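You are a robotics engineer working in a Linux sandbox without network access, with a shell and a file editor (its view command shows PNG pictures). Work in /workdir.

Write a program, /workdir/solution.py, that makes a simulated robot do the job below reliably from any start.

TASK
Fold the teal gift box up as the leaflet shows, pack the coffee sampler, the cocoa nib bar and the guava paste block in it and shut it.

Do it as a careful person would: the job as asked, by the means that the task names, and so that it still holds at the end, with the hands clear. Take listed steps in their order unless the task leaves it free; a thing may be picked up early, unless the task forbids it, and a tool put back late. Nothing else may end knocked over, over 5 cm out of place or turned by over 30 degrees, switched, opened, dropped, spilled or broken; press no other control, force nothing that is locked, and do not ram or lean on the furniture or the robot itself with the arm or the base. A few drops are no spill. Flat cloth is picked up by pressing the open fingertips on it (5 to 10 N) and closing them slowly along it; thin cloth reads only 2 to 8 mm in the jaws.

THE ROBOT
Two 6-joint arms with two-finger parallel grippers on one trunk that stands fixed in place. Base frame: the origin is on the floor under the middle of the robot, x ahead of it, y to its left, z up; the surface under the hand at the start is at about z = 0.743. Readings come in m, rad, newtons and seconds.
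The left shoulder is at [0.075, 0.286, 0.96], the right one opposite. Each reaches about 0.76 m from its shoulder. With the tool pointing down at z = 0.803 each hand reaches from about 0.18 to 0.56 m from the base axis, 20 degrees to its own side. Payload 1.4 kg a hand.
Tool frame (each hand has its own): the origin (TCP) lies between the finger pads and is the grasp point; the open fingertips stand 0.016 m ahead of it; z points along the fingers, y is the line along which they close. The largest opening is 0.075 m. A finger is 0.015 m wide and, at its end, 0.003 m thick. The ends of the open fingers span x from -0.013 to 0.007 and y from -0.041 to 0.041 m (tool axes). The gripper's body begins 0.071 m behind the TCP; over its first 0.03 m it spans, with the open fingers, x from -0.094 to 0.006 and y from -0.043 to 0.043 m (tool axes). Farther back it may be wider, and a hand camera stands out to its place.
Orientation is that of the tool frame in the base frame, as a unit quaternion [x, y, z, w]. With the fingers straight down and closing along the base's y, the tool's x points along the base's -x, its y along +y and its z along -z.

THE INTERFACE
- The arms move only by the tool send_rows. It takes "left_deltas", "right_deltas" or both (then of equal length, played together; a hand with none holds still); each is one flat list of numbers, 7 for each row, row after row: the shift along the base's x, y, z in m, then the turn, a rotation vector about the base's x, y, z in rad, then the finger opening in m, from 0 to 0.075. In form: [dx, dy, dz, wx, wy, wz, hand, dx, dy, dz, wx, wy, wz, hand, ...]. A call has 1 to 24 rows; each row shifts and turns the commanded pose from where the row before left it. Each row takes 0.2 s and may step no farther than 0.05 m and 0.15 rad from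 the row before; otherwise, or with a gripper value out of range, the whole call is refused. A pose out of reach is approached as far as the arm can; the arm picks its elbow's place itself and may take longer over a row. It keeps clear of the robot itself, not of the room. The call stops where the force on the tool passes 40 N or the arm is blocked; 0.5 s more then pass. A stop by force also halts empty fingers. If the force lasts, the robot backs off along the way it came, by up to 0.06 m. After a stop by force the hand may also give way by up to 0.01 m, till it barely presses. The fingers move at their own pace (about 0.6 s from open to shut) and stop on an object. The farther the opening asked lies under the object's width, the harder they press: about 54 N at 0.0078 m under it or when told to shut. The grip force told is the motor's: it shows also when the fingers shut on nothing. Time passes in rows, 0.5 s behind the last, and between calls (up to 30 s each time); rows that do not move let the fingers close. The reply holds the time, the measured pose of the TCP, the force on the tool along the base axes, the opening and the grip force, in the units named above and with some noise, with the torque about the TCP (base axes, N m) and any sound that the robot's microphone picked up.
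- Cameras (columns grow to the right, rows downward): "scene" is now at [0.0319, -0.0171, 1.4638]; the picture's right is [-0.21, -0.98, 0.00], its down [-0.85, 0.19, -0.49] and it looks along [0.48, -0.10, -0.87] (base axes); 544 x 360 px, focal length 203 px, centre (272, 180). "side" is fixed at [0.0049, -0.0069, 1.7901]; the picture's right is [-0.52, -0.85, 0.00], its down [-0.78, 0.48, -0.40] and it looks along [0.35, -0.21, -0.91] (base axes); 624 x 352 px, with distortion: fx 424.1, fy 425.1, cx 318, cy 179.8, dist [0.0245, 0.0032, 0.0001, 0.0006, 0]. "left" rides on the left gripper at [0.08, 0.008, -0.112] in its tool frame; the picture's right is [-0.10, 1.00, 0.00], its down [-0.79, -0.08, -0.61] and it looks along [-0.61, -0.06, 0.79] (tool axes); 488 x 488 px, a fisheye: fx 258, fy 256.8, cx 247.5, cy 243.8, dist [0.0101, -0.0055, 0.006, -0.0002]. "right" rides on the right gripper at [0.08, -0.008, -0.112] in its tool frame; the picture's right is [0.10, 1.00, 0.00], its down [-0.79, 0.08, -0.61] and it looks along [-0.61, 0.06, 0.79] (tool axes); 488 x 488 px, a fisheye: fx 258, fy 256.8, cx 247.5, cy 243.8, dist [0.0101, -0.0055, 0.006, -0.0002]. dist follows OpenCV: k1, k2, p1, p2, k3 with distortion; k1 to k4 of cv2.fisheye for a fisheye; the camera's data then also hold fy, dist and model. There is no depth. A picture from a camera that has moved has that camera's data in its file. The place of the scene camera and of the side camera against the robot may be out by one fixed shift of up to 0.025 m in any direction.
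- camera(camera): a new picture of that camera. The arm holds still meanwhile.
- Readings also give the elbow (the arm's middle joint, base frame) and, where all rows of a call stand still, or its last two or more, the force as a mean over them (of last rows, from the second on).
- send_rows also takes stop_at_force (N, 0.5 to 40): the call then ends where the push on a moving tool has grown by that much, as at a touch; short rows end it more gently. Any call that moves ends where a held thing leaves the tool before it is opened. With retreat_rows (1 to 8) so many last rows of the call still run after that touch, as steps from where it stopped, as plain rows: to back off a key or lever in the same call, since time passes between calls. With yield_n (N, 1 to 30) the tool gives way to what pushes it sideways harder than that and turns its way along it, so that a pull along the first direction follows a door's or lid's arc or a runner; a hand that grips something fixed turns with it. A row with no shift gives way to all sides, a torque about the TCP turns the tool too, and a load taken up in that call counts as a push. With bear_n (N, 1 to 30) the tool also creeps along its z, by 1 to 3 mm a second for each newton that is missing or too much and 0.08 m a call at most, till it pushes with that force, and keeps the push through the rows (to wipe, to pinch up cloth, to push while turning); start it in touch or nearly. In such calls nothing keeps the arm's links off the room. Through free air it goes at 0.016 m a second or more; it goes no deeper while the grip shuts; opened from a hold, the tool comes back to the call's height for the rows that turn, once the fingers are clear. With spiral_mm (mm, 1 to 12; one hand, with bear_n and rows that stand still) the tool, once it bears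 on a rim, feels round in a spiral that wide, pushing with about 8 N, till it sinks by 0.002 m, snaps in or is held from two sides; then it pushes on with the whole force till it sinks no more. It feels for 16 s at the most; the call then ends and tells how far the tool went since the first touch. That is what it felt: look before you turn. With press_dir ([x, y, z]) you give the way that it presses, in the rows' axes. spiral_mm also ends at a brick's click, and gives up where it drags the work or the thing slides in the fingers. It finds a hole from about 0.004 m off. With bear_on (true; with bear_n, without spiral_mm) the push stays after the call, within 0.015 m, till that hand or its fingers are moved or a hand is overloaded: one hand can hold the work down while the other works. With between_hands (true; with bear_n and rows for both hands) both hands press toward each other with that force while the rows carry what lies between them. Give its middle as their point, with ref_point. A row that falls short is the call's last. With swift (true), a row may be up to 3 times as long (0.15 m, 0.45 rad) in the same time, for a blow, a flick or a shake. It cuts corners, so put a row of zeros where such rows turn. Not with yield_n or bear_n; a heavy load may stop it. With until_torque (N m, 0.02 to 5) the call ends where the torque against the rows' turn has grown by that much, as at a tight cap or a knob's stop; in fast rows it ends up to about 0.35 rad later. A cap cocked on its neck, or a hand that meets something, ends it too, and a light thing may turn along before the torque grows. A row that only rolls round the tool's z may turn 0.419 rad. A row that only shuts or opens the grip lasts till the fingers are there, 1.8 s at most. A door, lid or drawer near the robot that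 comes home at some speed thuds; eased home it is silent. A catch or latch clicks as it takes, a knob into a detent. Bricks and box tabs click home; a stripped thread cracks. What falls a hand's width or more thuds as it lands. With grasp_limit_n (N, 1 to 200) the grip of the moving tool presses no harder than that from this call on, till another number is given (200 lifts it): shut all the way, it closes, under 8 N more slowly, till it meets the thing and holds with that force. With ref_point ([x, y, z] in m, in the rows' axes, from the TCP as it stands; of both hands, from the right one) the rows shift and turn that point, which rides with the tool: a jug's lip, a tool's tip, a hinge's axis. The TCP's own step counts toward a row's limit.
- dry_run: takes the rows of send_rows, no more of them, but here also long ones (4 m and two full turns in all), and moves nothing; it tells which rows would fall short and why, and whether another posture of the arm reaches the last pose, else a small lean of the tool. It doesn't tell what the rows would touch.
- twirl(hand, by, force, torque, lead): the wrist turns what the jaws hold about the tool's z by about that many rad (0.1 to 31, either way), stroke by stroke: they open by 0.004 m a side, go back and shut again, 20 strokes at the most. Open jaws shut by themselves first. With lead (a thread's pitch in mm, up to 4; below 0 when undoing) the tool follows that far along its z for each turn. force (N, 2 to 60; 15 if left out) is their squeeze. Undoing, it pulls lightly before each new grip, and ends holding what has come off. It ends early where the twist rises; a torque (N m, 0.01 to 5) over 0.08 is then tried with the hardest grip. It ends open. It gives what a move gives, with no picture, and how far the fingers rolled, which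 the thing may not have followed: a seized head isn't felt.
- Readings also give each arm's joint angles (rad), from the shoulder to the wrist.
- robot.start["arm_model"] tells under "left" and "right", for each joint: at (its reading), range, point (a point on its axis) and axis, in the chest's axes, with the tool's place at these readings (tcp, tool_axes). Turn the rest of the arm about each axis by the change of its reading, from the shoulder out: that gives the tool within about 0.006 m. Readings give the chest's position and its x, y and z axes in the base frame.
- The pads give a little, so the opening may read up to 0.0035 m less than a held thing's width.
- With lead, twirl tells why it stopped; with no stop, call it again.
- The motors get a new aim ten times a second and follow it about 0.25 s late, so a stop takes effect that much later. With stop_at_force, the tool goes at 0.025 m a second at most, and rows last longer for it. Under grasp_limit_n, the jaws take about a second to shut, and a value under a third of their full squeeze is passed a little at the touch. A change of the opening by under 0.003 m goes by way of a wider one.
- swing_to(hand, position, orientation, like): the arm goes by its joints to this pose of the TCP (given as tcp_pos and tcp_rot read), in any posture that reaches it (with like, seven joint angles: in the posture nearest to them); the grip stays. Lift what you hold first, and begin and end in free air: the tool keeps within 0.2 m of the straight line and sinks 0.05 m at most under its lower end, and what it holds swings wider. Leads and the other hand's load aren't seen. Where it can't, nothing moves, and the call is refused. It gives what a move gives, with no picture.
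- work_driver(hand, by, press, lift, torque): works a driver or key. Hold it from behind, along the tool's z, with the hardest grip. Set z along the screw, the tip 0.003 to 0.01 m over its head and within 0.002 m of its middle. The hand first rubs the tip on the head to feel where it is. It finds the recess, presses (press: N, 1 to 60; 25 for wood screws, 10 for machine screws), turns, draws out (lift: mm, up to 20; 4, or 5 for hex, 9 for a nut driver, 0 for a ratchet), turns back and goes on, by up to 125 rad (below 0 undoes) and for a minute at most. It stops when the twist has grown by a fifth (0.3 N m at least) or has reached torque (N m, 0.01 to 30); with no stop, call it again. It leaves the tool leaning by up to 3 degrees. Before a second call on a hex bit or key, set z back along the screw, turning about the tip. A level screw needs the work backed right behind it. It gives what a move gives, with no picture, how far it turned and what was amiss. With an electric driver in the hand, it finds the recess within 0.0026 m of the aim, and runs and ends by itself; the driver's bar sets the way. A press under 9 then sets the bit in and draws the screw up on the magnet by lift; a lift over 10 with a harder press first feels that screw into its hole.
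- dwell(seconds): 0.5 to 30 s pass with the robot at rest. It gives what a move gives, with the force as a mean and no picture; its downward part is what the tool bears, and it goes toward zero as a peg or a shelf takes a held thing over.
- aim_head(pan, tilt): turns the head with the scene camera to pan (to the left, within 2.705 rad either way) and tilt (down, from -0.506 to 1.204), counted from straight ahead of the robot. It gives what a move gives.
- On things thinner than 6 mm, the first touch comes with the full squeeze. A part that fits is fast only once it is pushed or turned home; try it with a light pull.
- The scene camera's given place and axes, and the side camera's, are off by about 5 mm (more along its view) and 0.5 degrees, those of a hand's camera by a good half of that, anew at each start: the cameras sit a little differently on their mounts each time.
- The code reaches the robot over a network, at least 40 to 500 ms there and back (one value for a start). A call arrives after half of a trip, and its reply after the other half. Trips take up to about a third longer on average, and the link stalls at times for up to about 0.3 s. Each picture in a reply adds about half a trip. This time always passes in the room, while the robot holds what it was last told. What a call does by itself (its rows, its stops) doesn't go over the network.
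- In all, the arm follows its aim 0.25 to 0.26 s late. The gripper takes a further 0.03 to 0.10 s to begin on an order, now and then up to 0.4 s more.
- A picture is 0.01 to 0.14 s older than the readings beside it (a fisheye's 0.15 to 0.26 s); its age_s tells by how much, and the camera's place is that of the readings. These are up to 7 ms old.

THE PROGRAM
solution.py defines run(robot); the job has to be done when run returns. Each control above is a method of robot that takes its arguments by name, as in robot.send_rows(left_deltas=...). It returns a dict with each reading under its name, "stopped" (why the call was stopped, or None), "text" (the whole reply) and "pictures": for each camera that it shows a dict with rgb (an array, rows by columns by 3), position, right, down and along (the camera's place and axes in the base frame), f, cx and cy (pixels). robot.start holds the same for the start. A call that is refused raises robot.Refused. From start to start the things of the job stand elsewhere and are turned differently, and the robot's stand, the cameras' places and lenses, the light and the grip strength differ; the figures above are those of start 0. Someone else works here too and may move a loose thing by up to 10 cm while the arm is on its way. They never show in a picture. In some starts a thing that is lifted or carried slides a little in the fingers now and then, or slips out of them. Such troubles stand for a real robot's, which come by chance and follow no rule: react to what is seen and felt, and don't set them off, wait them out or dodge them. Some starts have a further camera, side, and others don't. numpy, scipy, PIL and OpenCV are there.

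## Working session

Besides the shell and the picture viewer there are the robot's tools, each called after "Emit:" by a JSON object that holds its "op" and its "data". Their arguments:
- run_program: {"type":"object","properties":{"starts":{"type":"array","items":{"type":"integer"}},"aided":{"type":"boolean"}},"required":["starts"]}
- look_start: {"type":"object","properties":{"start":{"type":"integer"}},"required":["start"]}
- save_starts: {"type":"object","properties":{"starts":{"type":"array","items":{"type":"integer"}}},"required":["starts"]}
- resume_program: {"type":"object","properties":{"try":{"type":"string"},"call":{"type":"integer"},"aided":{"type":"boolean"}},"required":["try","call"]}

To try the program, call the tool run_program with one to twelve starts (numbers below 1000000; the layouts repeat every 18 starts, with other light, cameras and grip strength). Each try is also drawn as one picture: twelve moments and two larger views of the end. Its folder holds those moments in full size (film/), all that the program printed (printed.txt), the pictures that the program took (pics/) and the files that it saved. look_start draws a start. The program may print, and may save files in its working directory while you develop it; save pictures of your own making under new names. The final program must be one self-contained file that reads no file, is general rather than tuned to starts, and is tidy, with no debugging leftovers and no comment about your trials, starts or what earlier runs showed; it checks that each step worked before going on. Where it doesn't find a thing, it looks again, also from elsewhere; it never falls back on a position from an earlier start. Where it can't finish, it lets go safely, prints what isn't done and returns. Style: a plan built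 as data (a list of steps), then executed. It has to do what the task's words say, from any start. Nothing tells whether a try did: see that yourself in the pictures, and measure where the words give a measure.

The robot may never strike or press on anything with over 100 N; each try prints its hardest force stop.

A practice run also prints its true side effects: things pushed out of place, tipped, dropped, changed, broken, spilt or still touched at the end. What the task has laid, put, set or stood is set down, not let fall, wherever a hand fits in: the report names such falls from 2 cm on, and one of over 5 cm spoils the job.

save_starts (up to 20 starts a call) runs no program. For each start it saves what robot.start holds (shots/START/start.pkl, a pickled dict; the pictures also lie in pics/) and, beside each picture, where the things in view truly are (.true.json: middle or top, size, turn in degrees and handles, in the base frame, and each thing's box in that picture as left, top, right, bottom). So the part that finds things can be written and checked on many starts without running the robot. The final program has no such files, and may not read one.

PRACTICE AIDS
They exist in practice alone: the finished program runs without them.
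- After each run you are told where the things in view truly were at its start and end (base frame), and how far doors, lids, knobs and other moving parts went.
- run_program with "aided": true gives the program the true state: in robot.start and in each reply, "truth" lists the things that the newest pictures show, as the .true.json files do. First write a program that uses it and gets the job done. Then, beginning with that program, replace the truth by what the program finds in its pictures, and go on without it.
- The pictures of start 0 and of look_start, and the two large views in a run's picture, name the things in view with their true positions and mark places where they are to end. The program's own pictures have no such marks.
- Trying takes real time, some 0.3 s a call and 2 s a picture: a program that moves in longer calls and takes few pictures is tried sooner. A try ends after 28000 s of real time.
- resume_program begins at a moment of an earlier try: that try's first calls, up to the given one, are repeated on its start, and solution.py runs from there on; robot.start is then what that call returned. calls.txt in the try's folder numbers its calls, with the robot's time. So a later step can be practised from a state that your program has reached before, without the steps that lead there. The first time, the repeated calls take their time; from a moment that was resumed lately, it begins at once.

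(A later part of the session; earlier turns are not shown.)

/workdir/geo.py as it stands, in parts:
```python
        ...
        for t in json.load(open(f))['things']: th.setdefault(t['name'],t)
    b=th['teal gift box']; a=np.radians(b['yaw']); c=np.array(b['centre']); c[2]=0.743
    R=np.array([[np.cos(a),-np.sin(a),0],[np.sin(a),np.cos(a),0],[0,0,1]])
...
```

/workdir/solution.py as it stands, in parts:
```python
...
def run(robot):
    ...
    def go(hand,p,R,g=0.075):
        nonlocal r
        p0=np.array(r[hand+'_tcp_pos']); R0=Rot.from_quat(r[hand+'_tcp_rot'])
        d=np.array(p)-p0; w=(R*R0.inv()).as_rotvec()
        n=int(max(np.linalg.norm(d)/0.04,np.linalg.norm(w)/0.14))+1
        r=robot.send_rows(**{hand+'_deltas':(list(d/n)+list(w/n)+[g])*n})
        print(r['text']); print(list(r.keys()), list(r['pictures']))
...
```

View /workdir/pics/m0.png

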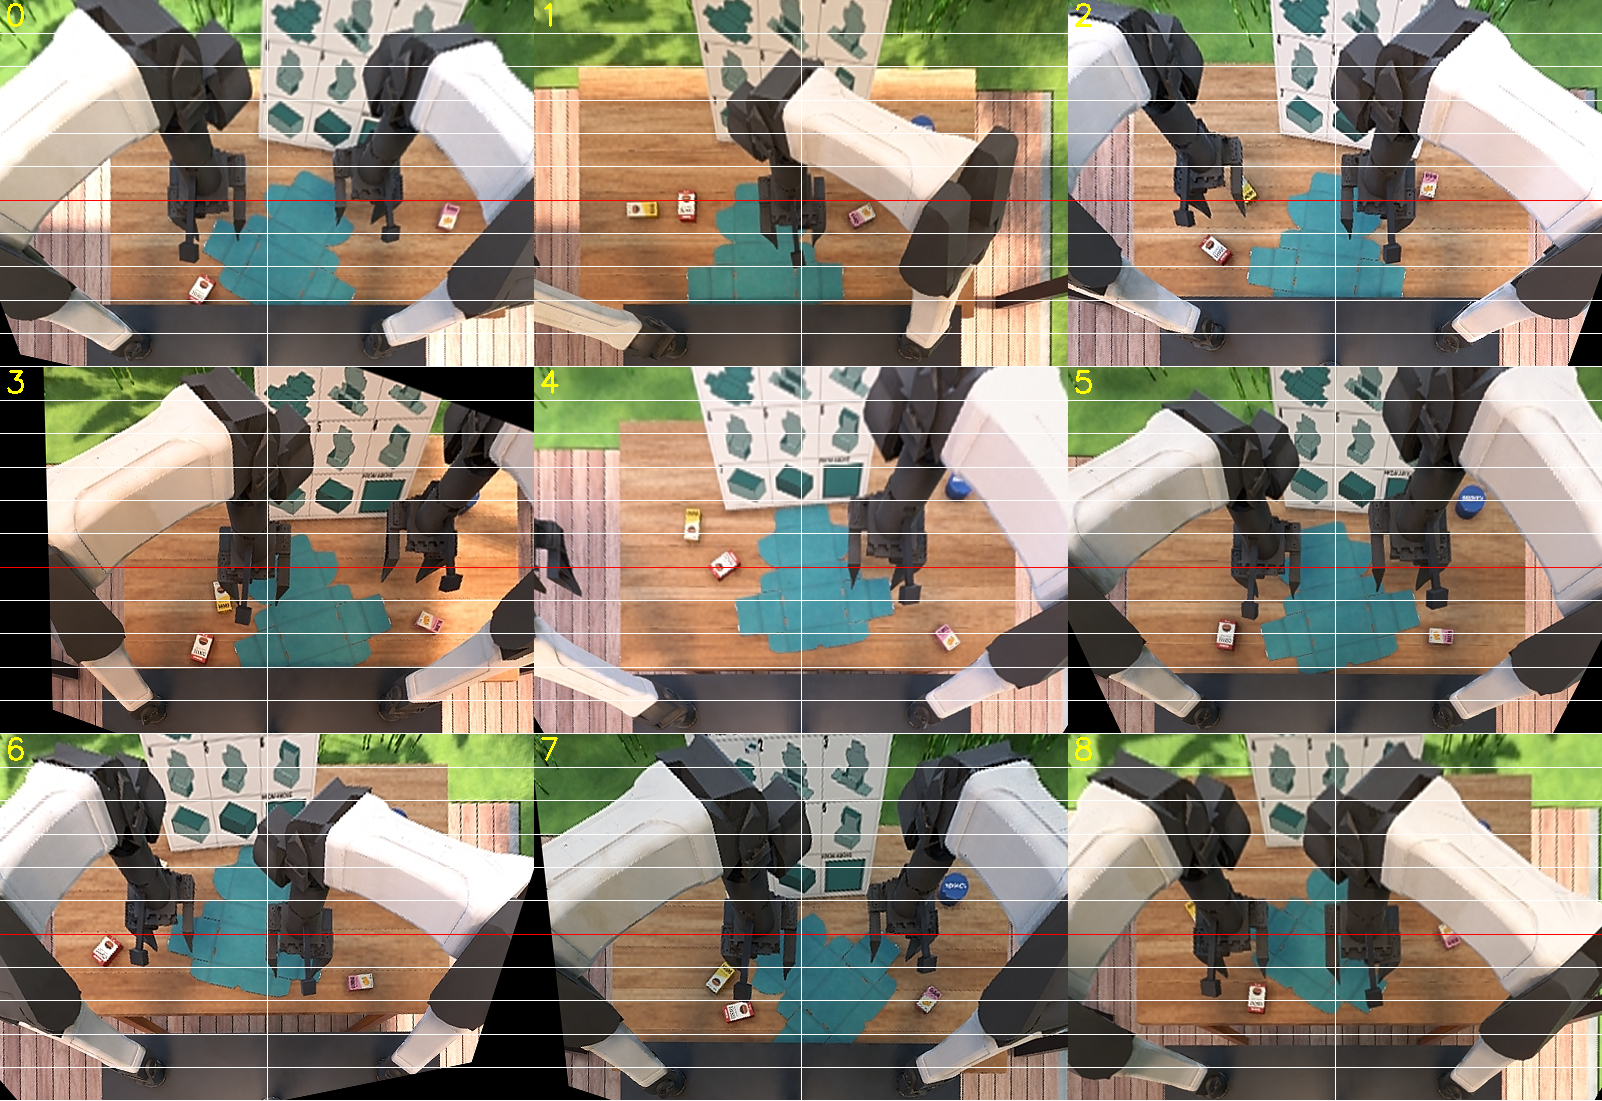

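View /workdir/pics/m1.png

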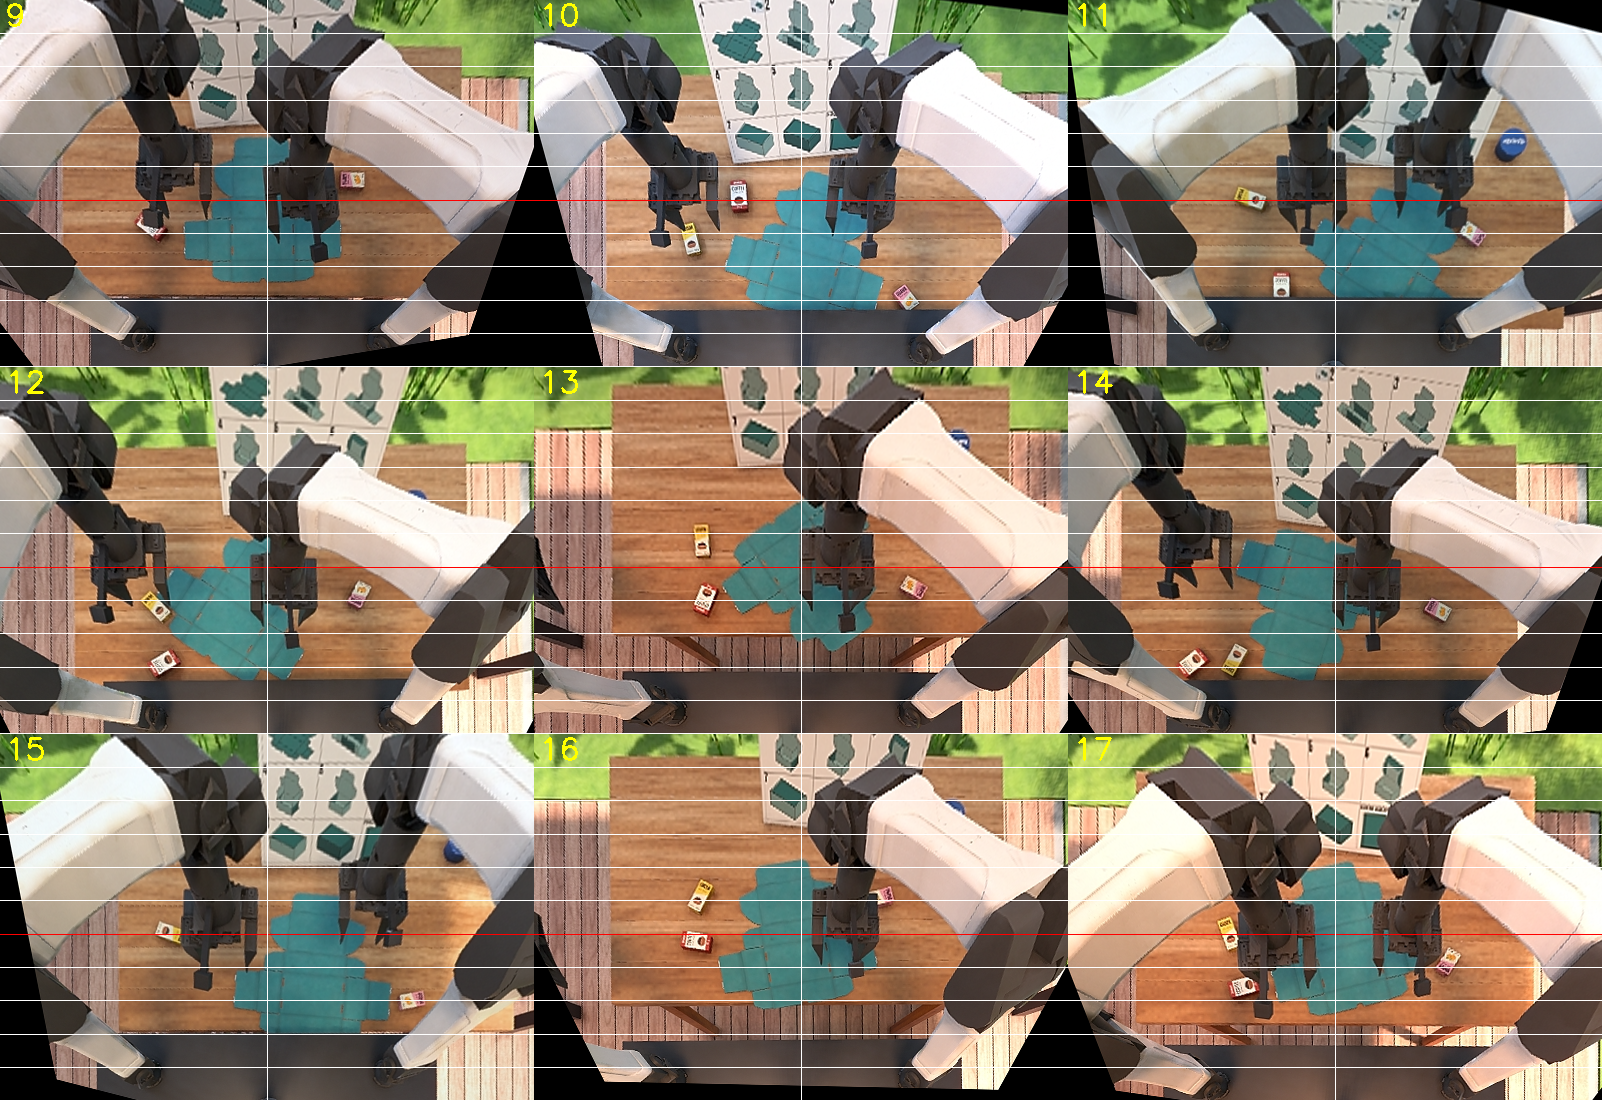

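```bash
cd /workdir/dev; cat > lib0.py <<'E'
import numpy as np, pickle, time, os
from scipy.spatial.transform import Rotation as Rot
np.set_printoptions(precision=4,suppress=True,linewidth=200)
def rv(w): return Rot.from_rotvec(w).as_matrix()
def lg(R): return Rot.from_matrix(R).as_rotvec()
def Rx(d): return rv([np.radians(d),0,0])
def Ry(d): return rv([0,np.radians(d),0])
def Rz(d): return rv([0,0,np.radians(d)])
DOWN=np.diag([-1.,1,-1])
class Bot:
    def __init__(s,robot):
        s.rb=robot; s.r=robot.start; s.cmd={}; s.g={}; s.log=[]
        for h in ('left','right'):
            s.cmd[h]=s.meas(h); s.g[h]=float(np.clip(s.r[h+'_grip_width'],0,0.075))
        s.t0=time.time()
    def meas(s,h): return np.array(s.r[h+'_tcp_pos']),Rot.from_quat(s.r[h+'_tcp_rot']).as_matrix()
    def rows(s,h,poses,g):
        p,R=s.cmd[h]; out=[]
        for (p1,R1) in poses:
            out+=list(p1-p)+list(lg(R1@R.T))+[g]; p,R=p1,R1
        s.cmd[h]=(p,R); s.g[h]=g
        return [float(x) for x in out]
    def go(s,h,p=None,R=None,g=None,step=0.04,n=None,**kw):
        p0,R0=s.cmd[h]; p=p0 if p is None else np.array(p,float); R=R0 if R is None else R; g=s.g[h] if g is None else g
        w=lg(R@R0.T); n=n or int(max(np.linalg.norm(p-p0)/step,np.linalg.norm(w)/0.14))+1
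        P=[(p0+(p-p0)*k/n,rv(w*k/n)@R0) for k in range(1,n+1)]
        s.path(h,P,g,**kw)
    def path(s,h,P,g=None,**kw):
        g=s.g[h] if g is None else g
        for i in range(0,len(P),24):
            s.r=s.rb.send_rows(**{h+'_deltas':s.rows(h,P[i:i+24],g)},**kw)
            s.show(h)
            if s.r['stopped']: break
    def show(s,h):
        p,R=s.meas(h)
        print(f"t={s.r['time']:.1f} real={time.time()-s.t0:.0f}",h,'cmd',s.cmd[h][0],'err',np.round((p-s.cmd[h][0])*1000,1),np.round(np.degrees(lg(R@s.cmd[h][1].T)),1),'F',s.r[h+'_force'],'g',s.r[h+'_grip_width'],s.r['stopped'] or '',s.r.get('sound',''))
    def truth(s,r=None):
        T=(r or s.r).get('truth') or []
        if isinstance(T,dict): T=T['things']
        return {t['name'].replace('teal gift box ',''):t for t in T}
    def angles(s,r=None):
        T=s.truth(r); b=T.get('teal gift box')
        print('   ',b and (b['centre'],b['yaw'],b['tilt']),{n:t['now'] for n,t in T.items() if 'now' in t and abs(t['now'])>0.5}, len(T))
E
cat > mk.sh <<'E'
#!/bin/bash
cd /workdir/dev; cat "$@" > ../solution.py; python3 -m py_compile ../solution.py
E
chmod +x mk.sh
cat > e1.py <<'E'
def run(robot):
    b=Bot(robot); print(os.getcwd(), os.path.exists('/workdir/dev'))
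    b.go('left',[0.25,0.3,0.98],DOWN)
    b.go('right',[0.45,-0.2,0.95],Rz(-20)@Ry(-40)@DOWN)
    for y in (-0.25,-0.12):
      for z in (0.95,0.84):
        b.go('right',[0.62,y,z+0.05],Rz(-15)@Ry(-55)@DOWN); robot.camera(camera='right')
    b.go('right',[0.40,-0.15,0.95],Rz(0)@Ry(-40)@DOWN)
    # right camera looks to +y at the left gripper
    b.go('right',[0.36,-0.10,0.98],Rz(70)@Ry(-40)@DOWN)
    for yaw,g in ((70,0.075),(70,0),(-20,0),(-20,0.075),(-110,0.075),(-110,0)):
        b.go('left',[0.38,0.08,0.88],Rz(yaw)@DOWN,g,n=14); robot.camera(camera='right'); robot.camera(camera='left')
    b.go('left',[0.25,0.3,0.98],DOWN)
    b.go('right',[0.30,-0.2,0.95],DOWN,0)
    b.go('right',[0.30,-0.40,0.80],DOWN,0)
    b.go('right',[0.30,-0.40,0.74],step=0.005,stop_at_force=8); print(b.r['text'])
    b.go('right',n=3)
    b.go('right',b.cmd['right'][0]+[0,0,0.02],n=3)
    b.go('right',n=3)
    b.go('right',b.cmd['right'][0]+[0,0,0.02],n=3)
    for i in range(16): b.go('right',b.cmd['right'][0]+[0,0,-0.003],n=1)
    for i in range(8): b.go('right',b.cmd['right'][0]+[0,0,0.003],n=1)
    b.go('right',b.cmd['right'][0]+[0,0,0.03],n=3)
    for d in ([1,0,0],[-1,0,0],[0,1,0],[0,-1,0]):
        for i in range(5): b.go('right',b.cmd['right'][0]+np.array(d)*0.003,n=1)
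    print(b.r['text']); print(b.r['truth'])
E
./mk.sh lib0.py e1.py
```

```text
(no output)
```

Emit:
{"op": "run_program", "data": {"starts": [0], "aided": true}}

```text
start 0: the program ran to its end; ended at 93 s after 83 calls; force stops 0; side effects: none; picture: runs/003_start0/film.png
truly, at the start (base frame, m): teal gift box middle [0.292, -0.061, 0.744], turned -117.0 degrees; coffee sampler middle [0.227, 0.172, 0.753], turned 57.0 degrees; teal gift box inside top [0.295, -0.063, 0.746], turned -117.0 degrees; cocoa nib bar middle [0.474, 0.234, 0.751], turned -112.0 degrees; guava paste block middle [0.447, -0.566, 0.751], turned -110.0 degrees; teal gift box right back ear middle [0.318, -0.212, 0.744], turned to 0.0 degrees (shut 90.0, open 0.0); teal gift box right lid wing middle [0.408, -0.245, 0.744], turned to 0.0 degrees (shut 90.0, open 0.0); teal gift box right outer wall middle [0.232, -0.177, 0.744], turned to 0.0 degrees (shut 90.0, open 0.0); teal gift box right wall top middle [0.216, -0.209, 0.744], turned to 0.0 degrees (shut 90.0, open 0.0); teal gift box back wall middle [0.376, -0.104, 0.744], turned to -0.0 degrees (shut 90.0, open 0.0); teal gift box right inner wall middle [0.2, -0.241, 0.744], turned to 0.0 degrees (shut 90.0, open 0.0); teal gift box lid middle [0.458, -0.146, 0.744], turned to -0.0 degrees (shut 90.0, open 0.0); teal gift box left front ear middle [0.265, 0.09, 0.744], turned to -0.0 degrees (shut 90.0, open 0.0); teal gift box left outer wall middle [0.352, 0.056, 0.744], turned to 0.0 degrees (shut 90.0, open 0.0); teal gift box right front ear middle [0.153, -0.128, 0.744], turned to -0.0 degrees (shut 90.0, open 0.0); teal gift box front wall middle [0.208, -0.018, 0.744], turned to 0.0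 degrees (shut 90.0, open 0.0)
truly, at the end (base frame, m): teal gift box middle [0.292, -0.061, 0.744], turned -117.0 degrees; coffee sampler middle [0.227, 0.172, 0.753], turned 57.0 degrees; teal gift box inside top [0.295, -0.063, 0.746], turned -117.0 degrees; cocoa nib bar middle [0.474, 0.234, 0.751], turned -112.0 degrees; guava paste block middle [0.447, -0.566, 0.751], turned -110.0 degrees; teal gift box right inner wall middle [0.2, -0.241, 0.744], turned to 0.0 degrees (shut 90.0, open 0.0); teal gift box right back ear middle [0.318, -0.212, 0.744], turned to 0.0 degrees (shut 90.0, open 0.0); teal gift box right lid wing middle [0.408, -0.245, 0.744], turned to 0.0 degrees (shut 90.0, open 0.0); teal gift box right wall top middle [0.216, -0.209, 0.744], turned to 0.0 degrees (shut 90.0, open 0.0); teal gift box right outer wall middle [0.232, -0.177, 0.744], turned to 0.0 degrees (shut 90.0, open 0.0); teal gift box lid middle [0.458, -0.146, 0.744], turned to -0.0 degrees (shut 90.0, open 0.0); teal gift box back wall middle [0.376, -0.104, 0.744], turned to -0.0 degrees (shut 90.0, open 0.0); teal gift box right front ear middle [0.153, -0.128, 0.744], turned to -0.0 degrees (shut 90.0, open 0.0); teal gift box left front ear middle [0.265, 0.09, 0.744], turned to -0.0 degrees (shut 90.0, open 0.0); teal gift box left inner wall middle [0.384, 0.119, 0.744], turned to 0.0 degrees (shut 90.0, open 0.0); teal gift box tuck flap middle [0.537, -0.186, 0.744], turned to -0.0 degrees (shut 90.0, open 0.0)
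truly, parts that move: teal gift box right back ear turns from 90 (shut) to 0 (open) degrees: 0 at the start, 0 to 0 on the way, 0 at the end; teal gift box right lid wing turns from 90 (shut) to 0 (open) degrees: 0 at the start, 0 to 0 on the way, 0 at the end; teal gift box right outer wall turns from 90 (shut) to 0 (open) degrees: 0 at the start, 0 to 0 on the way, 0 at the end; teal gift box right wall top turns from 90 (shut) to 0 (open) degrees: 0 at the start, 0 to 0 on the way, 0 at the end; teal gift box back wall turns from 90 (shut) to 0 (open) degrees: -0 at the start, -0 to -0 on the way, -0 at the end; teal gift box right inner wall turns from 90 (shut) to 0 (open) degrees: 0 at the start, 0 to 0 on the way, 0 at the end; teal gift box lid turns from 90 (shut) to 0 (open) degrees: -0 at the start, -0 to -0 on the way, -0 at the end; teal gift box left front ear turns from 90 (shut) to 0 (open) degrees: -0 at the start, -0 to -0 on the way, -0 at the end
 paste block', 'centre': [0.447, -0.566, 0.751], 'size': [0.042, 0.07, 0.017], 'yaw': -110.0, 'tilt': 0, 'foot_top_z': [0.743, 0.76]}, {'name': 'teal gift box right inner wall', 'centre': [0.2, -0.241, 0.744], 'handles': [[0.189, -0.262, 0.744]], 'moves': 'turns', 'axis': [-0.89, 0.46, 0.0], 'pivot': [0.214, -0.212, 0.744], 'now': 0.0, 'shut_open': [90.0, 0.0]}, {'name': 'teal gift box right back ear', 'centre': [0.318, -0.212, 0.744], 'handles': [[0.305, -0.23, 0.744]], 'moves': 'turns', 'axis': [-0.89, 0.46, 0.0], 'pivot': [0.333, -0.189, 0.744], 'now': 0.0, 'shut_open': [90.0, 0.0]}, {'name': 'teal gift box right lid wing', 'centre': [0.408, -0.245, 0.744], 'handles': [[0.408, -0.272, 0.744]], 'moves': 'turns', 'axis': [-0.89, 0.46, 0.0], 'pivot': [0.417, -0.223, 0.744], 'now': 0.0, 'shut_open': [90.0, 0.0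]}, {'name': 'teal gift box right wall top', 'centre': [0.216, -0.209, 0.744], 'moves': 'turns', 'axis': [-0.89, 0.46, 0.0], 'pivot': [0.217, -0.206, 0.744], 'now': 0.0, 'shut_open': [90.0, 0.0]}, {'name': 'teal gift box right outer wall', 'centre': [0.232, -0.177, 0.744], 'moves': 'turns', 'axis': [-0.89, 0.46, 0.0], 'pivot': [0.247, -0.148, 0.744], 'now': 0.0, 'shut_open': [90.0, 0.0]}, {'name': 'teal gift box lid', 'centre': [0.458, -0.146, 0.744], 'moves': 'turns', 'axis': [-0.46, -0.89, 0.0], 'pivot': [0.404, -0.119, 0.744], 'now': -0.0, 'shut_open': [90.0, 0.0]}, {'name': 'teal gift box back wall', 'centre': [0.376, -0.104, 0.744], 'moves': 'turns', 'axis': [-0.46, -0.89, 0.0], 'pivot': [0.346, -0.089, 0.744], 'now': -0.0, 'shut_open': [90.0, 0.0]}, {'name': 'teal gift box right front ear', 'centre': [0.153, -0.128, 0.744], 'handles': [[0.147, -0.149, 0.744]], 'moves': 'turns', 'axis': [-0.89, 0.46, 0.0], 'pivot': [0.164, -0.102, 0.744], 'now': -0.0, 'shut_open': [90.0, 0.0]}, {'name': 'teal gift box left front ear', 'centre': [0.265, 0.09, 0.744], 'handles': [[0.279, 0.108, 0.744]], 'moves': 'turns', 'axis': [0.89, -0.46, 0.0], 'pivot': [0.251, 0.067, 0.744], 'now': -0.0, 'shut_open': [90.0, 0.0]}, {'name': 'teal gift box left inner wall', 'centre': [0.384, 0.119, 0.744], 'handles': [[0.395, 0.141, 0.744]], 'moves': 'turns', 'axis': [0.89, -0.46, 0.0], 'pivot': [0.369, 0.091, 0.744], 'now': 0.0, 'shut_open': [90.0, 0.0]}, {'name': 'teal gift box tuck flap', 'centre': [0.537, -0.186, 0.744], 'handles': [[0.555, -0.196, 0.744]], 'moves': 'turns', 'axis': [-0.46, -0.89, 0.0], 'pivot': [0.511, -0.173, 0.744], 'now': -0.0, 'shut_open': [90.0, 0.0]}]
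```

```bash
cd /workdir; d=$(ls -d runs/* | tail -1); cut -c1-260 $d/printed.txt; ls $d/pics/*.png
```

```text
/workdir/runs/003_start0 True
t=1.8 real=1 left cmd [0.25 0.3  0.98] err [1.1 0.  2.6] [-0.2  0.3  0.2] F [2.5, -1.6, 1.7] g 0.0751  
t=3.6 real=3 right cmd [ 0.45 -0.2   0.95] err [-1.5 -0.1  3.5] [ 0.3 -0.   0.4] F [1.0, -1.0, 0.6] g 0.075  
t=5.5 real=4 right cmd [ 0.62 -0.25  1.  ] err [-4.2  0.7  1. ] [-0.   0.4 -0.1] F [2.1, 2.2, 1.3] g 0.075  
t=6.9 real=8 right cmd [ 0.62 -0.25  0.89] err [2.3 2.9 7.7] [ 0.3 -0.6 -0.1] F [2.1, 0.9, 2.5] g 0.075  
t=8.7 real=10 right cmd [ 0.62 -0.12  1.  ] err [-1.5 -1.3  1.3] [0.1 0.1 0.4] F [-11.8, -6.9, -4.3] g 0.075  
t=10.1 real=13 right cmd [ 0.62 -0.12  0.89] err [1.4 1.2 9.5] [ 0.3 -0.4  0.6] F [0.2, 0.4, 2.5] g 0.075  
t=12.2 real=16 right cmd [ 0.4  -0.15  0.95] err [ 6.3 -0.2  3.1] [ 0.4 -0.6 -0.5] F [5.3, 2.8, 1.1] g 0.075  
t=14.6 real=18 right cmd [ 0.36 -0.1   0.98] err [-1.8 -0.1 -1.2] [ 0.  -0.3 -0.4] F [-7.0, 0.7, -3.5] g 0.075  
t=18.0 real=21 left cmd [0.38 0.08 0.88] err [-2.4  3.4  3. ] [-0.1  0.2 -0.1] F [-9.4, 5.5, -0.8] g 0.0751  
t=22.4 real=28 left cmd [0.38 0.08 0.88] err [-0.5  1.9  2.3] [-0.1  0.2 -0.2] F [-4.6, 2.6, -0.2] g 0.0  
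t=26.3 real=34 left cmd [0.38 0.08 0.88] err [0.4 1.8 2.9] [-0.2 -0.3  0.7] F [0.4, 1.2, 0.3] g 0.0  
t=30.5 real=41 left cmd [0.38 0.08 0.88] err [0.1 1.7 3.2] [-0.2 -0.2  0.7] F [-4.4, 3.6, -0.4] g 0.075  
t=34.3 real=47 left cmd [0.38 0.08 0.88] err [ 1.4  2.4 -3.5] [0.5 0.6 0.9] F [7.7, -5.8, 0.0] g 0.075  
t=38.7 real=55 left cmd [0.38 0.08 0.88] err [ 0.9  3.  -3.3] [0.5 0.5 0.5] F [4.8, -3.2, 0.3] g 0.0  
t=42.5 real=61 left cmd [0.25 0.3  0.98] err [ 3.6 -1.8  1.1] [ 0.1 -0.2 -0.8] F [3.8, -0.3, -0.4] g 0.0  
t=45.2 real=63 right cmd [ 0.3  -0.2   0.95] err [-2.   1.4 -1.2] [0.3 0.  0.6] F [-5.7, -2.8, -4.1] g 0.0  
t=47.2 real=65 right cmd [ 0.3 -0.4  0.8] err [1.7 1.  1.9] [-0.3 -0.2 -0.2] F [-1.8, 1.4, 2.6] g 0.0  
t=50.3 real=67 right cmd [ 0.3  -0.4   0.74] err [ 0.7  0.9 19.1] [-0.2  0.1 -0.1] F [-0.1, -0.3, 0.2] g 0.0 stopped in row 12 (right hand): the force on the tool changed by as much as was asked; the commanded pose now lies on the row's line, as far along as t
time: 50.3
left_tcp_pos: [0.2537, 0.2984, 0.981]
left_tcp_rot: [0.005, 1.0, 0.001, 0.002]
left_force: [-0.2, -0.3, 0.5]
left_torque: [-0.03, -0.03, 0.0]
left_grip_width: 0.0
left_grip_force: 41.9
left_joint angles: [0.01, -0.134, 0.0, 1.946, 1.325, 1.573, 0.0]
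left_elbow: [0.0437, 0.299, 1.2241]
right_tcp_pos: [0.3007, -0.3991, 0.7591]
right_tcp_rot: [0.001, 1.0, -0.002, -0.001]
right_force: [-0.1, -0.3, 0.2]
right_torque: [0.01, 0.04, -0.02]
right_grip_width: 0.0
right_grip_force: 41.8
right_joint angles: [-0.333, 0.48, 0.0, 2.215, 0.449, 1.574, -0.33]
right_elbow: [0.1919, -0.3477, 1.1921]
right joints allow a turn about the tool's z of: [2.443, -1.745]
chest position: [0.0001, -0.0001, 0.9601]
chest axes: [[1.0, 0.0, 0.0], [0.0, 1.0, 0.0], [0.0, 0.0, 1.0]]
head pan, tilt: [-0.215, 1.059]
stopped in row 12 (right hand): the force on the tool changed by as much as was asked; the commanded pose now lies on the row's line, as far along as the tool got
t=51.5 real=69 right cmd [ 0.3  -0.4   0.74] err [ 0.7  0.8 19.1] [-0.2  0.1 -0.2] F [1.7, -0.4, 0.8] g 0.0  
t=52.8 real=70 right cmd [ 0.3  -0.4   0.76] err [-3.4  2.1 13.2] [ 0.1  0.8 -0.1] F [0.1, 1.1, -2.8] g 0.0  
t=54.0 real=71 right cmd [ 0.3  -0.4   0.76] err [-3.3  2.  13.2] [ 0.   0.8 -0.1] F [-0.1, 1.2, -2.0] g 0.0  
t=55.2 real=72 right cmd [ 0.3  -0.4   0.78] err [-3.9  2.4 13. ] [ 0.1  0.8 -0.1] F [-0.5, -0.1, -3.0] g 0.0  
t=56.1 real=72 right cmd [ 0.3   -0.4    0.777] err [-3.   2.  16.2] [ 0.   0.7 -0.1] F [-1.0, 1.6, -0.8] g 0.0  
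t=56.9 real=74 right cmd [ 0.3   -0.4    0.774] err [-1.9  1.6 19.1] [-0.1  0.5 -0.1] F [-1.3, 1.8, 0.4] g 0.0  
t=57.8 real=74 right cmd [ 0.3   -0.4    0.771] err [-0.1  0.5 20.9] [-0.2 -0.  -0.1] F [-2.7, 2.5, 2.1] g 0.0  
t=58.6 real=75 right cmd [ 0.3   -0.4    0.768] err [ 1.6  0.1 21. ] [-0.3 -0.2 -0.1] F [2.4, 1.2, 1.7] g 0.0  
t=59.5 real=76 right cmd [ 0.3   -0.4    0.765] err [ 2.3 -0.2 21.2] [-0.3 -0.3 -0.1] F [-0.2, 1.3, 1.8] g 0.0  
t=60.3 real=76 right cmd [ 0.3   -0.4    0.762] err [ 3.  -0.7 21.2] [-0.5 -0.3 -0.1] F [0.8, 0.1, 2.0] g 0.0  
t=61.1 real=77 right cmd [ 0.3   -0.4    0.759] err [ 3.  -0.4 20.9] [-0.5 -0.3 -0.1] F [1.7, 0.5, 2.1] g 0.0  
t=62.0 real=78 right cmd [ 0.3   -0.4    0.756] err [ 3.1 -0.7 22. ] [-0.5 -0.3 -0.1] F [0.8, -0.6, 1.6] g 0.0  
t=62.8 real=79 right cmd [ 0.3   -0.4    0.753] err [ 2.   0.3 21.4] [-0.3 -0.3 -0.1] F [-0.2, 0.0, 1.4] g 0.0  
t=63.6 real=80 right cmd [ 0.3  -0.4   0.75] err [ 2.5  0.2 21.1] [-0.3 -0.3 -0. ] F [2.5, -0.7, 0.4] g 0.0  
t=64.5 real=80 right cmd [ 0.3   -0.4    0.747] err [ 2.3 -0.2 22.2] [-0.2 -0.5 -0. ] F [1.0, -0.2, 2.5] g 0.0  
t=65.3 real=81 right cmd [ 0.3   -0.4    0.744] err [ 2.7 -0.5 21.5] [-0.5 -0.5 -0.1] F [1.1, -0.1, 2.2] g 0.0  
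t=66.1 real=82 right cmd [ 0.3   -0.4    0.741] err [ 3.2 -0.2 21.7] [-0.5 -0.5 -0.1] F [-0.5, 0.3, 2.8] g 0.0  
t=67.0 real=83 right cmd [ 0.3   -0.4    0.738] err [ 3.2 -0.8 21.6] [-0.3 -0.3 -0.1] F [-0.2, -0.5, 1.9] g 0.0  
t=67.8 real=84 right cmd [ 0.3   -0.4    0.735] err [ 3.7 -0.6 23.4] [-0.3 -0.3 -0.1] F [0.9, -0.3, 4.8] g 0.0  
t=68.6 real=85 right cmd [ 0.3   -0.4    0.732] err [ 3.7 -0.8 26.3] [-0.3 -0.3 -0.1] F [0.0, -0.3, 8.4] g 0.0  
t=69.5 real=85 right cmd [ 0.3   -0.4    0.735] err [ 3.9 -0.3 23.4] [-0.3 -0.3 -0. ] F [2.3, 0.7, 4.4] g 0.0  
t=70.3 real=86 right cmd [ 0.3   -0.4    0.738] err [ 3.7 -0.7 20.5] [-0.3 -0.3 -0.1] F [0.9, 1.0, 2.1] g 0.0  
t=71.2 real=87 right cmd [ 0.3   -0.4    0.741] err [ 3.6 -0.7 17.6] [-0.3 -0.3 -0.1] F [3.3, 0.5, 0.4] g 0.0  
t=72.0 real=88 right cmd [ 0.3   -0.4    0.744] err [ 1.5  0.1 15.9] [-0.2 -0.  -0.1] F [3.8, -0.3, -2.6] g 0.0  
t=72.8 real=88 right cmd [ 0.3   -0.4    0.747] err [ 1.2  0.2 15.2] [-0.2 -0.  -0.1] F [2.4, -0.8, -1.9] g 0.0  
t=73.7 real=90 right cmd [ 0.3  -0.4   0.75] err [ 0.7  0.5 15.6] [-0.2 -0.  -0.1] F [2.2, -1.3, -2.0] g 0.0  
t=74.5 real=90 right cmd [ 0.3   -0.4    0.753] err [-1.3  0.8 15.1] [-0.1  0.5 -0.1] F [0.1, 1.5, -4.3] g 0.0  
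t=75.3 real=91 right cmd [ 0.3   -0.4    0.756] err [-2.2  1.8 13.9] [0.  0.6 0. ] F [-0.2, -0.1, -1.9] g 0.0  
t=76.6 real=92 right cmd [ 0.3   -0.4    0.786] err [-4.6  2.2 13.9] [ 0.1  0.8 -0.1] F [2.9, -0.9, -2.3] g 0.0  
t=77.4 real=93 right cmd [ 0.303 -0.4    0.786] err [-3.   0.7 15.9] [-0.1  0.3 -0. ] F [-3.3, 1.4, -0.7] g 0.0  
t=78.2 real=93 right cmd [ 0.306 -0.4    0.786] err [-2.8  0.2 17.6] [-0.2 -0.  -0. ] F [-3.5, 0.9, -0.1] g 0.0  
t=79.1 real=95 right cmd [ 0.309 -0.4    0.786] err [-2.1 -0.5 19.1] [-0.2 -0.5  0.1] F [-6.1, 1.2, 0.4] g 0.0  
t=79.9 real=95 right cmd [ 0.312 -0.4    0.786] err [-3.3 -1.  18.2] [-0.3 -0.2  0.1] F [-6.9, 2.0, 0.5] g 0.0  
t=80.8 real=96 right cmd [ 0.315 -0.4    0.786] err [-2.2 -0.7 19.3] [-0.3 -0.3  0.1] F [-4.9, -0.3, 0.0] g 0.0  
t=81.6 real=97 right cmd [ 0.312 -0.4    0.786] err [ 0.8 -0.9 19.2] [-0.3 -0.5  0.1] F [-1.8, 0.7, 0.0] g 0.0  
t=82.5 real=97 right cmd [ 0.309 -0.4    0.786] err [ 2.9 -0.9 18.8] [-0.3 -0.2 -0. ] F [4.7, -1.6, 0.5] g 0.0  
t=83.3 real=98 right cmd [ 0.306 -0.4    0.786] err [-1.2  0.7 16.2] [-0.   0.6 -0.1] F [3.3, -1.4, -0.7] g 0.0  
t=84.1 real=99 right cmd [ 0.303 -0.4    0.786] err [ 0.2  1.1 17. ] [-0.   0.6 -0.1] F [5.1, -2.0, -1.5] g 0.0  
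t=85.0 real=100 right cmd [ 0.3   -0.4    0.786] err [-0.7  1.1 16.1] [ 0.1  0.8 -0.1] F [4.2, 0.0, -1.7] g 0.0  
t=85.8 real=101 right cmd [ 0.3   -0.397  0.786] err [-1.2 -0.8 16.6] [0.  0.7 0.1] F [3.9, -0.2, 0.0] g 0.0  
t=86.6 real=101 right cmd [ 0.3   -0.394  0.786] err [-2.  -1.6 16.5] [0.  0.7 0.1] F [3.6, -2.1, 0.2] g 0.0  
t=87.5 real=102 right cmd [ 0.3   -0.391  0.786] err [-1.8 -1.2 16.2] [0.  0.7 0.1] F [3.3, -1.7, -1.7] g 0.0  
t=88.3 real=103 right cmd [ 0.3   -0.388  0.786] err [-0.9 -2.  16.7] [0.  0.6 0.1] F [3.0, -1.5, -0.8] g 0.0  
t=89.1 real=103 right cmd [ 0.3   -0.385  0.786] err [-0.7 -1.3 17.1] [0.  0.5 0.1] F [3.8, -3.2, -2.4] g 0.0  
t=89.9 real=105 right cmd [ 0.3   -0.388  0.786] err [-0.9  0.7 16.7] [0.  0.5 0. ] F [2.4, -0.8, -1.4] g 0.0  
t=90.8 real=106 right cmd [ 0.3   -0.391  0.786] err [-1.4  2.4 16.9] [-0.   0.5 -0.1] F [1.9, 0.4, -1.2] g 0.0  
t=91.6 real=106 right cmd [ 0.3   -0.394  0.786] err [-2.2  2.6 16.9] [-0.   0.6 -0.2] F [-1.9, 1.7, -0.9] g 0.0  
t=92.5 real=107 right cmd [ 0.3   -0.397  0.786] err [-2.8  2.4 17.1] [-0.   0.5 -0.2] F [-5.0, 3.0, -0.5] g 0.0  
t=93.4 real=108 right cmd [ 0.3   -0.4    0.786] err [-2.4  2.4 17.7] [-0.1  0.5 -0.2] F [-4.0, 2.4, 0.2] g 0.0  
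time: 93.4
left_tcp_pos: [0.2536, 0.2985, 0.981]
left_tcp_rot: [0.005, 1.0, 0.001, 0.002]
left_force: [-0.3, 0.3, -1.4]
left_torque: [-0.03, -0.02, -0.03]
left_grip_width: 0.0
left_grip_force: 41.6
left_joint angles: [0.01, -0.134, 0.0, 1.946, 1.326, 1.573, 0.0]
left_elbow: [0.0443, 0.2998, 1.2193]
right_tcp_pos: [0.2976, -0.3976, 0.8037]
right_tcp_rot: [0.002, 1.0, -0.001, -0.004]
right_force: [-4.0, 2.4, 0.2]
right_torque: [-0.02, 0.01, -0.03]
right_grip_width: 0.0
right_grip_force: 42.0
right_joint angles: [-0.332, 0.342, 0.0, 2.182, 0.623, 1.574, -0.328]
right_elbow: [0.1643, -0.3365, 1.2114]
right joints allow a turn about the tool's z of: [2.443, -1.745]
chest position: [0.0001, -0.0001, 0.9601]
chest axes: [[1.0, 0.0, 0.0], [0.0, 1.0, 0.0], [0.0, 0.0, 1.0]]
head pan, tilt: [-0.215, 1.059]
[{'name': 'teal gift box', 'centre': [0.292, -0.061, 0.744], 'size': [0.196, 0.123, 0.003], 'yaw': -117.0, 'tilt': 0, 'foot_top_z': [0.743, 0.746]}, {'name': 'coffee sampler', 'centre': [0.227, 0.172, 0.753], 'size': [0.046, 0.085, 0.02], 'yaw': 57.0, 'tilt': 
runs/003_start0/pics/000_left.png
runs/003_start0/pics/000_right.png
runs/003_start0/pics/000_scene.png
runs/003_start0/pics/000_side.png
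runs/003_start0/pics/005_right.png
runs/003_start0/pics/007_right.png
runs/003_start0/pics/009_right.png
runs/003_start0/pics/011_right.png
runs/003_start0/pics/017_right.png
runs/003_start0/pics/018_left.png
runs/003_start0/pics/020_right.png
runs/003_start0/pics/021_left.png
runs/003_start0/pics/024_right.png
runs/003_start0/pics/025_left.png
runs/003_start0/pics/027_right.png
runs/003_start0/pics/028_left.png
runs/003_start0/pics/031_right.png
runs/003_start0/pics/032_left.png
runs/003_start0/pics/034_right.png
runs/003_start0/pics/035_left.png
```

```bash
cd /workdir; python3 -c "
import cv2,numpy as np
p='runs/003_start0/pics/'
a=[cv2.imread(p+n+'.png')[::-1,::-1] for n in ['005_right','007_right','009_right','011_right']]
cv2.imwrite('pics/a.png',cv2.resize(np.vstack([np.hstack([x[130:] for x in a[:2]]),np.hstack([x[130:] for x in a[2:]])]),None,fx=1.6,fy=1.6,interpolation=cv2.INTER_CUBIC))
a=[cv2.imread(p+n+'.png')[::-1,::-1] for n in ['017_right','020_right','024_right','027_right','031_right','034_right']]
m=np.vstack([np.hstack(a[:3]),np.hstack(a[3:])]); m=(255*(m/255.)**0.6).astype(np.uint8)
cv2.imwrite('pics/b.png',m)
"
```

```text
(no output)
```

View /workdir/pics/a.png

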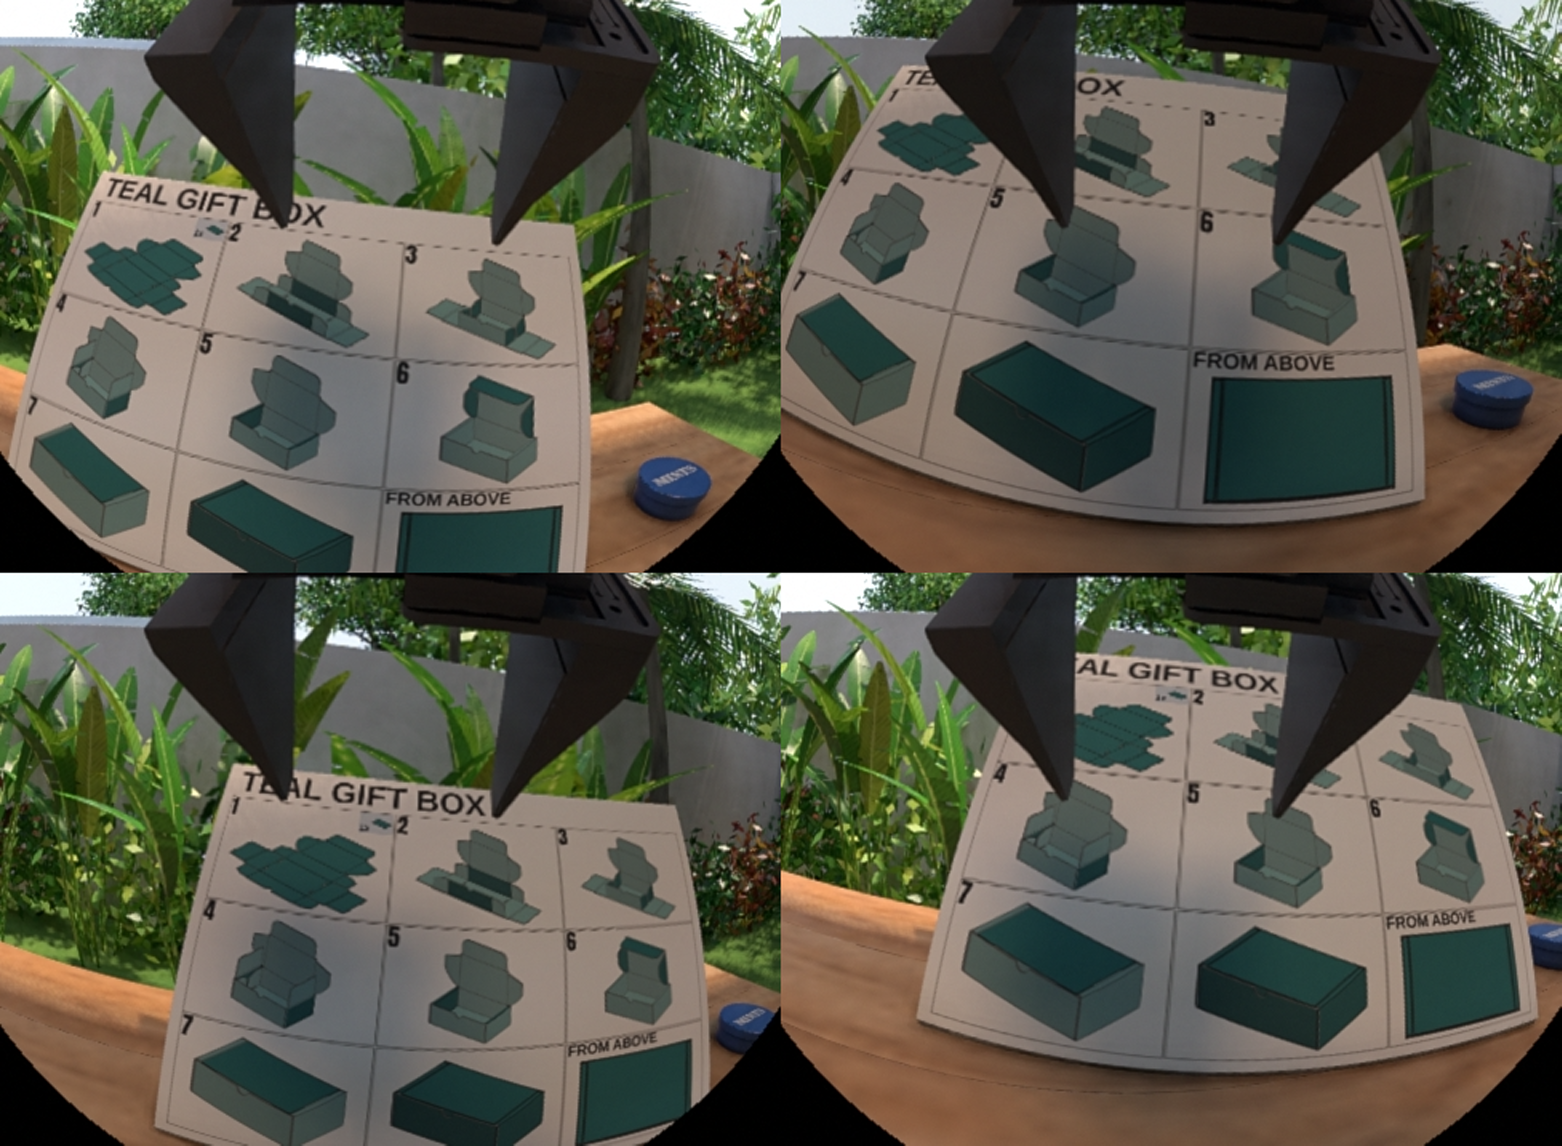

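View /workdir/pics/b.png

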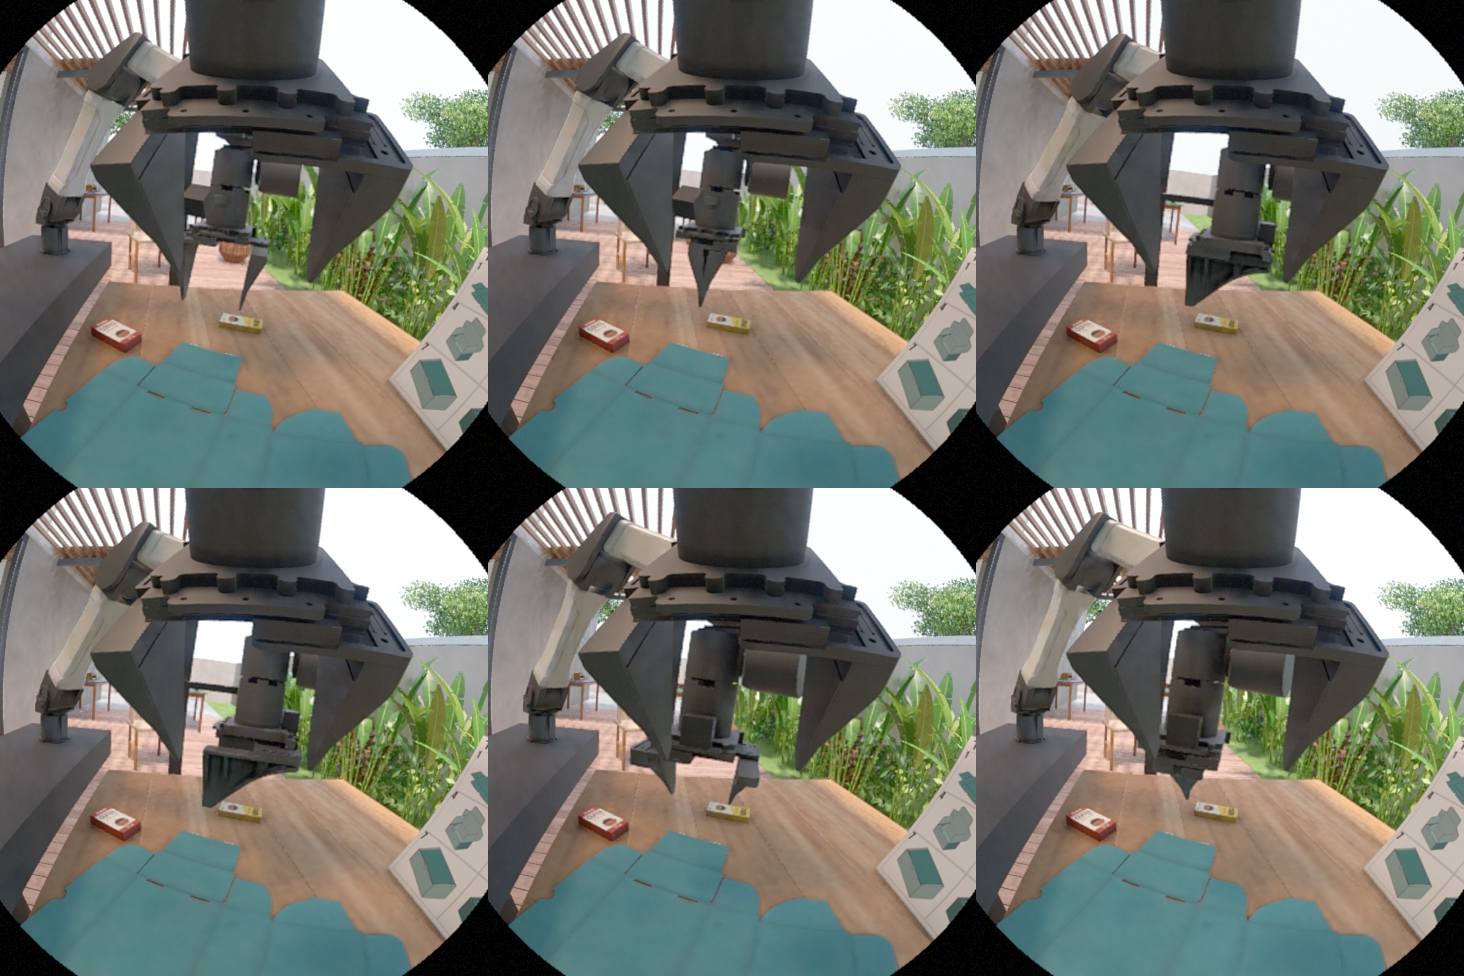

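```bash
cd /workdir/dev; python3 - <<'E'
s=open('lib0.py').read()
s=s.replace("class Bot:","_LOG=open('log.txt','w')\ndef print(*a):\n    _LOG.write(' '.join(str(x) for x in a)+'\\n'); _LOG.flush()\nclass Bot:")
s=s.replace("""            s.show(h)
            if s.r['stopped']: break""","""            s.show(h)
            if s.r['stopped']:
                s.cmd[h]=(s.meas(h)[0],s.cmd[h][1]); break""")
s=s.replace("s.r['stopped'] or ''","(s.r['stopped'] or '')[:150]")
s+='''    def cam(s,name,tag=''):
        r=s.rb.camera(camera=name); c=r['pictures'][name]; s.r=r
        s.log.append(tag); pickle.dump(r,open(f'shot{len(s.log):03d}_{tag}_{name}.pkl','wb')); return c
'''
open('lib0.py','w').write(s)
E
cat > e2.py <<'E'
def tip(p,R,y=0,x=0): return np.array(p)-R@np.array([x,y,0.016])
def run(robot):
    b=Bot(robot)
    b.go('left',[0.3,0.25,0.98],DOWN)
    b.go('right',[0.33,-0.10,1.0],Rz(70)@Ry(-10)@DOWN,0.075)
    for yaw,g,p in ((70,0.075,[0.37,0.03,0.87]),(70,0,[0.37,0.03,0.87]),(-20,0,[0.37,0.03,0.87]),(-20,0.075,[0.37,0.03,0.87]),(-110,0.075,[0.38,0.05,0.87]),(-110,0,[0.38,0.05,0.87])):
        b.go('left',p,Rz(yaw)@DOWN,g,n=14); b.cam('right','grip')
    b.go('left',[0.33,0.1,0.9],Rz(-45)@DOWN,0)
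    b.go('right',[0.33,-0.3,0.9],DOWN,0.075)
    b.go('left',[0.366,0.0,0.79])
    b.go('left',[0.366,0.0,0.752],step=0.01)
    # lower finger as spatula, tool leaning toward +y
    R=Rx(50)@DOWN
    b.go('right',tip([0.366,-0.26,0.78],R,-0.039),R)
    b.go('right',tip([0.366,-0.26,0.738],R,-0.039),R,step=0.01); b.cam('right','a'); b.angles()
    for y in np.arange(-0.25,-0.215,0.005):
        b.go('right',tip([0.366,y,0.738],R,-0.039),R); b.angles()
    b.cam('right','b')
    for z in (0.745,0.75,0.76,0.78):
        b.go('right',tip([0.366,-0.22,z],R,-0.039),R); b.angles()
    b.cam('right','c'); b.cam('side','c')
E
./mk.sh lib0.py e2.py
```

```text
(no output)
```

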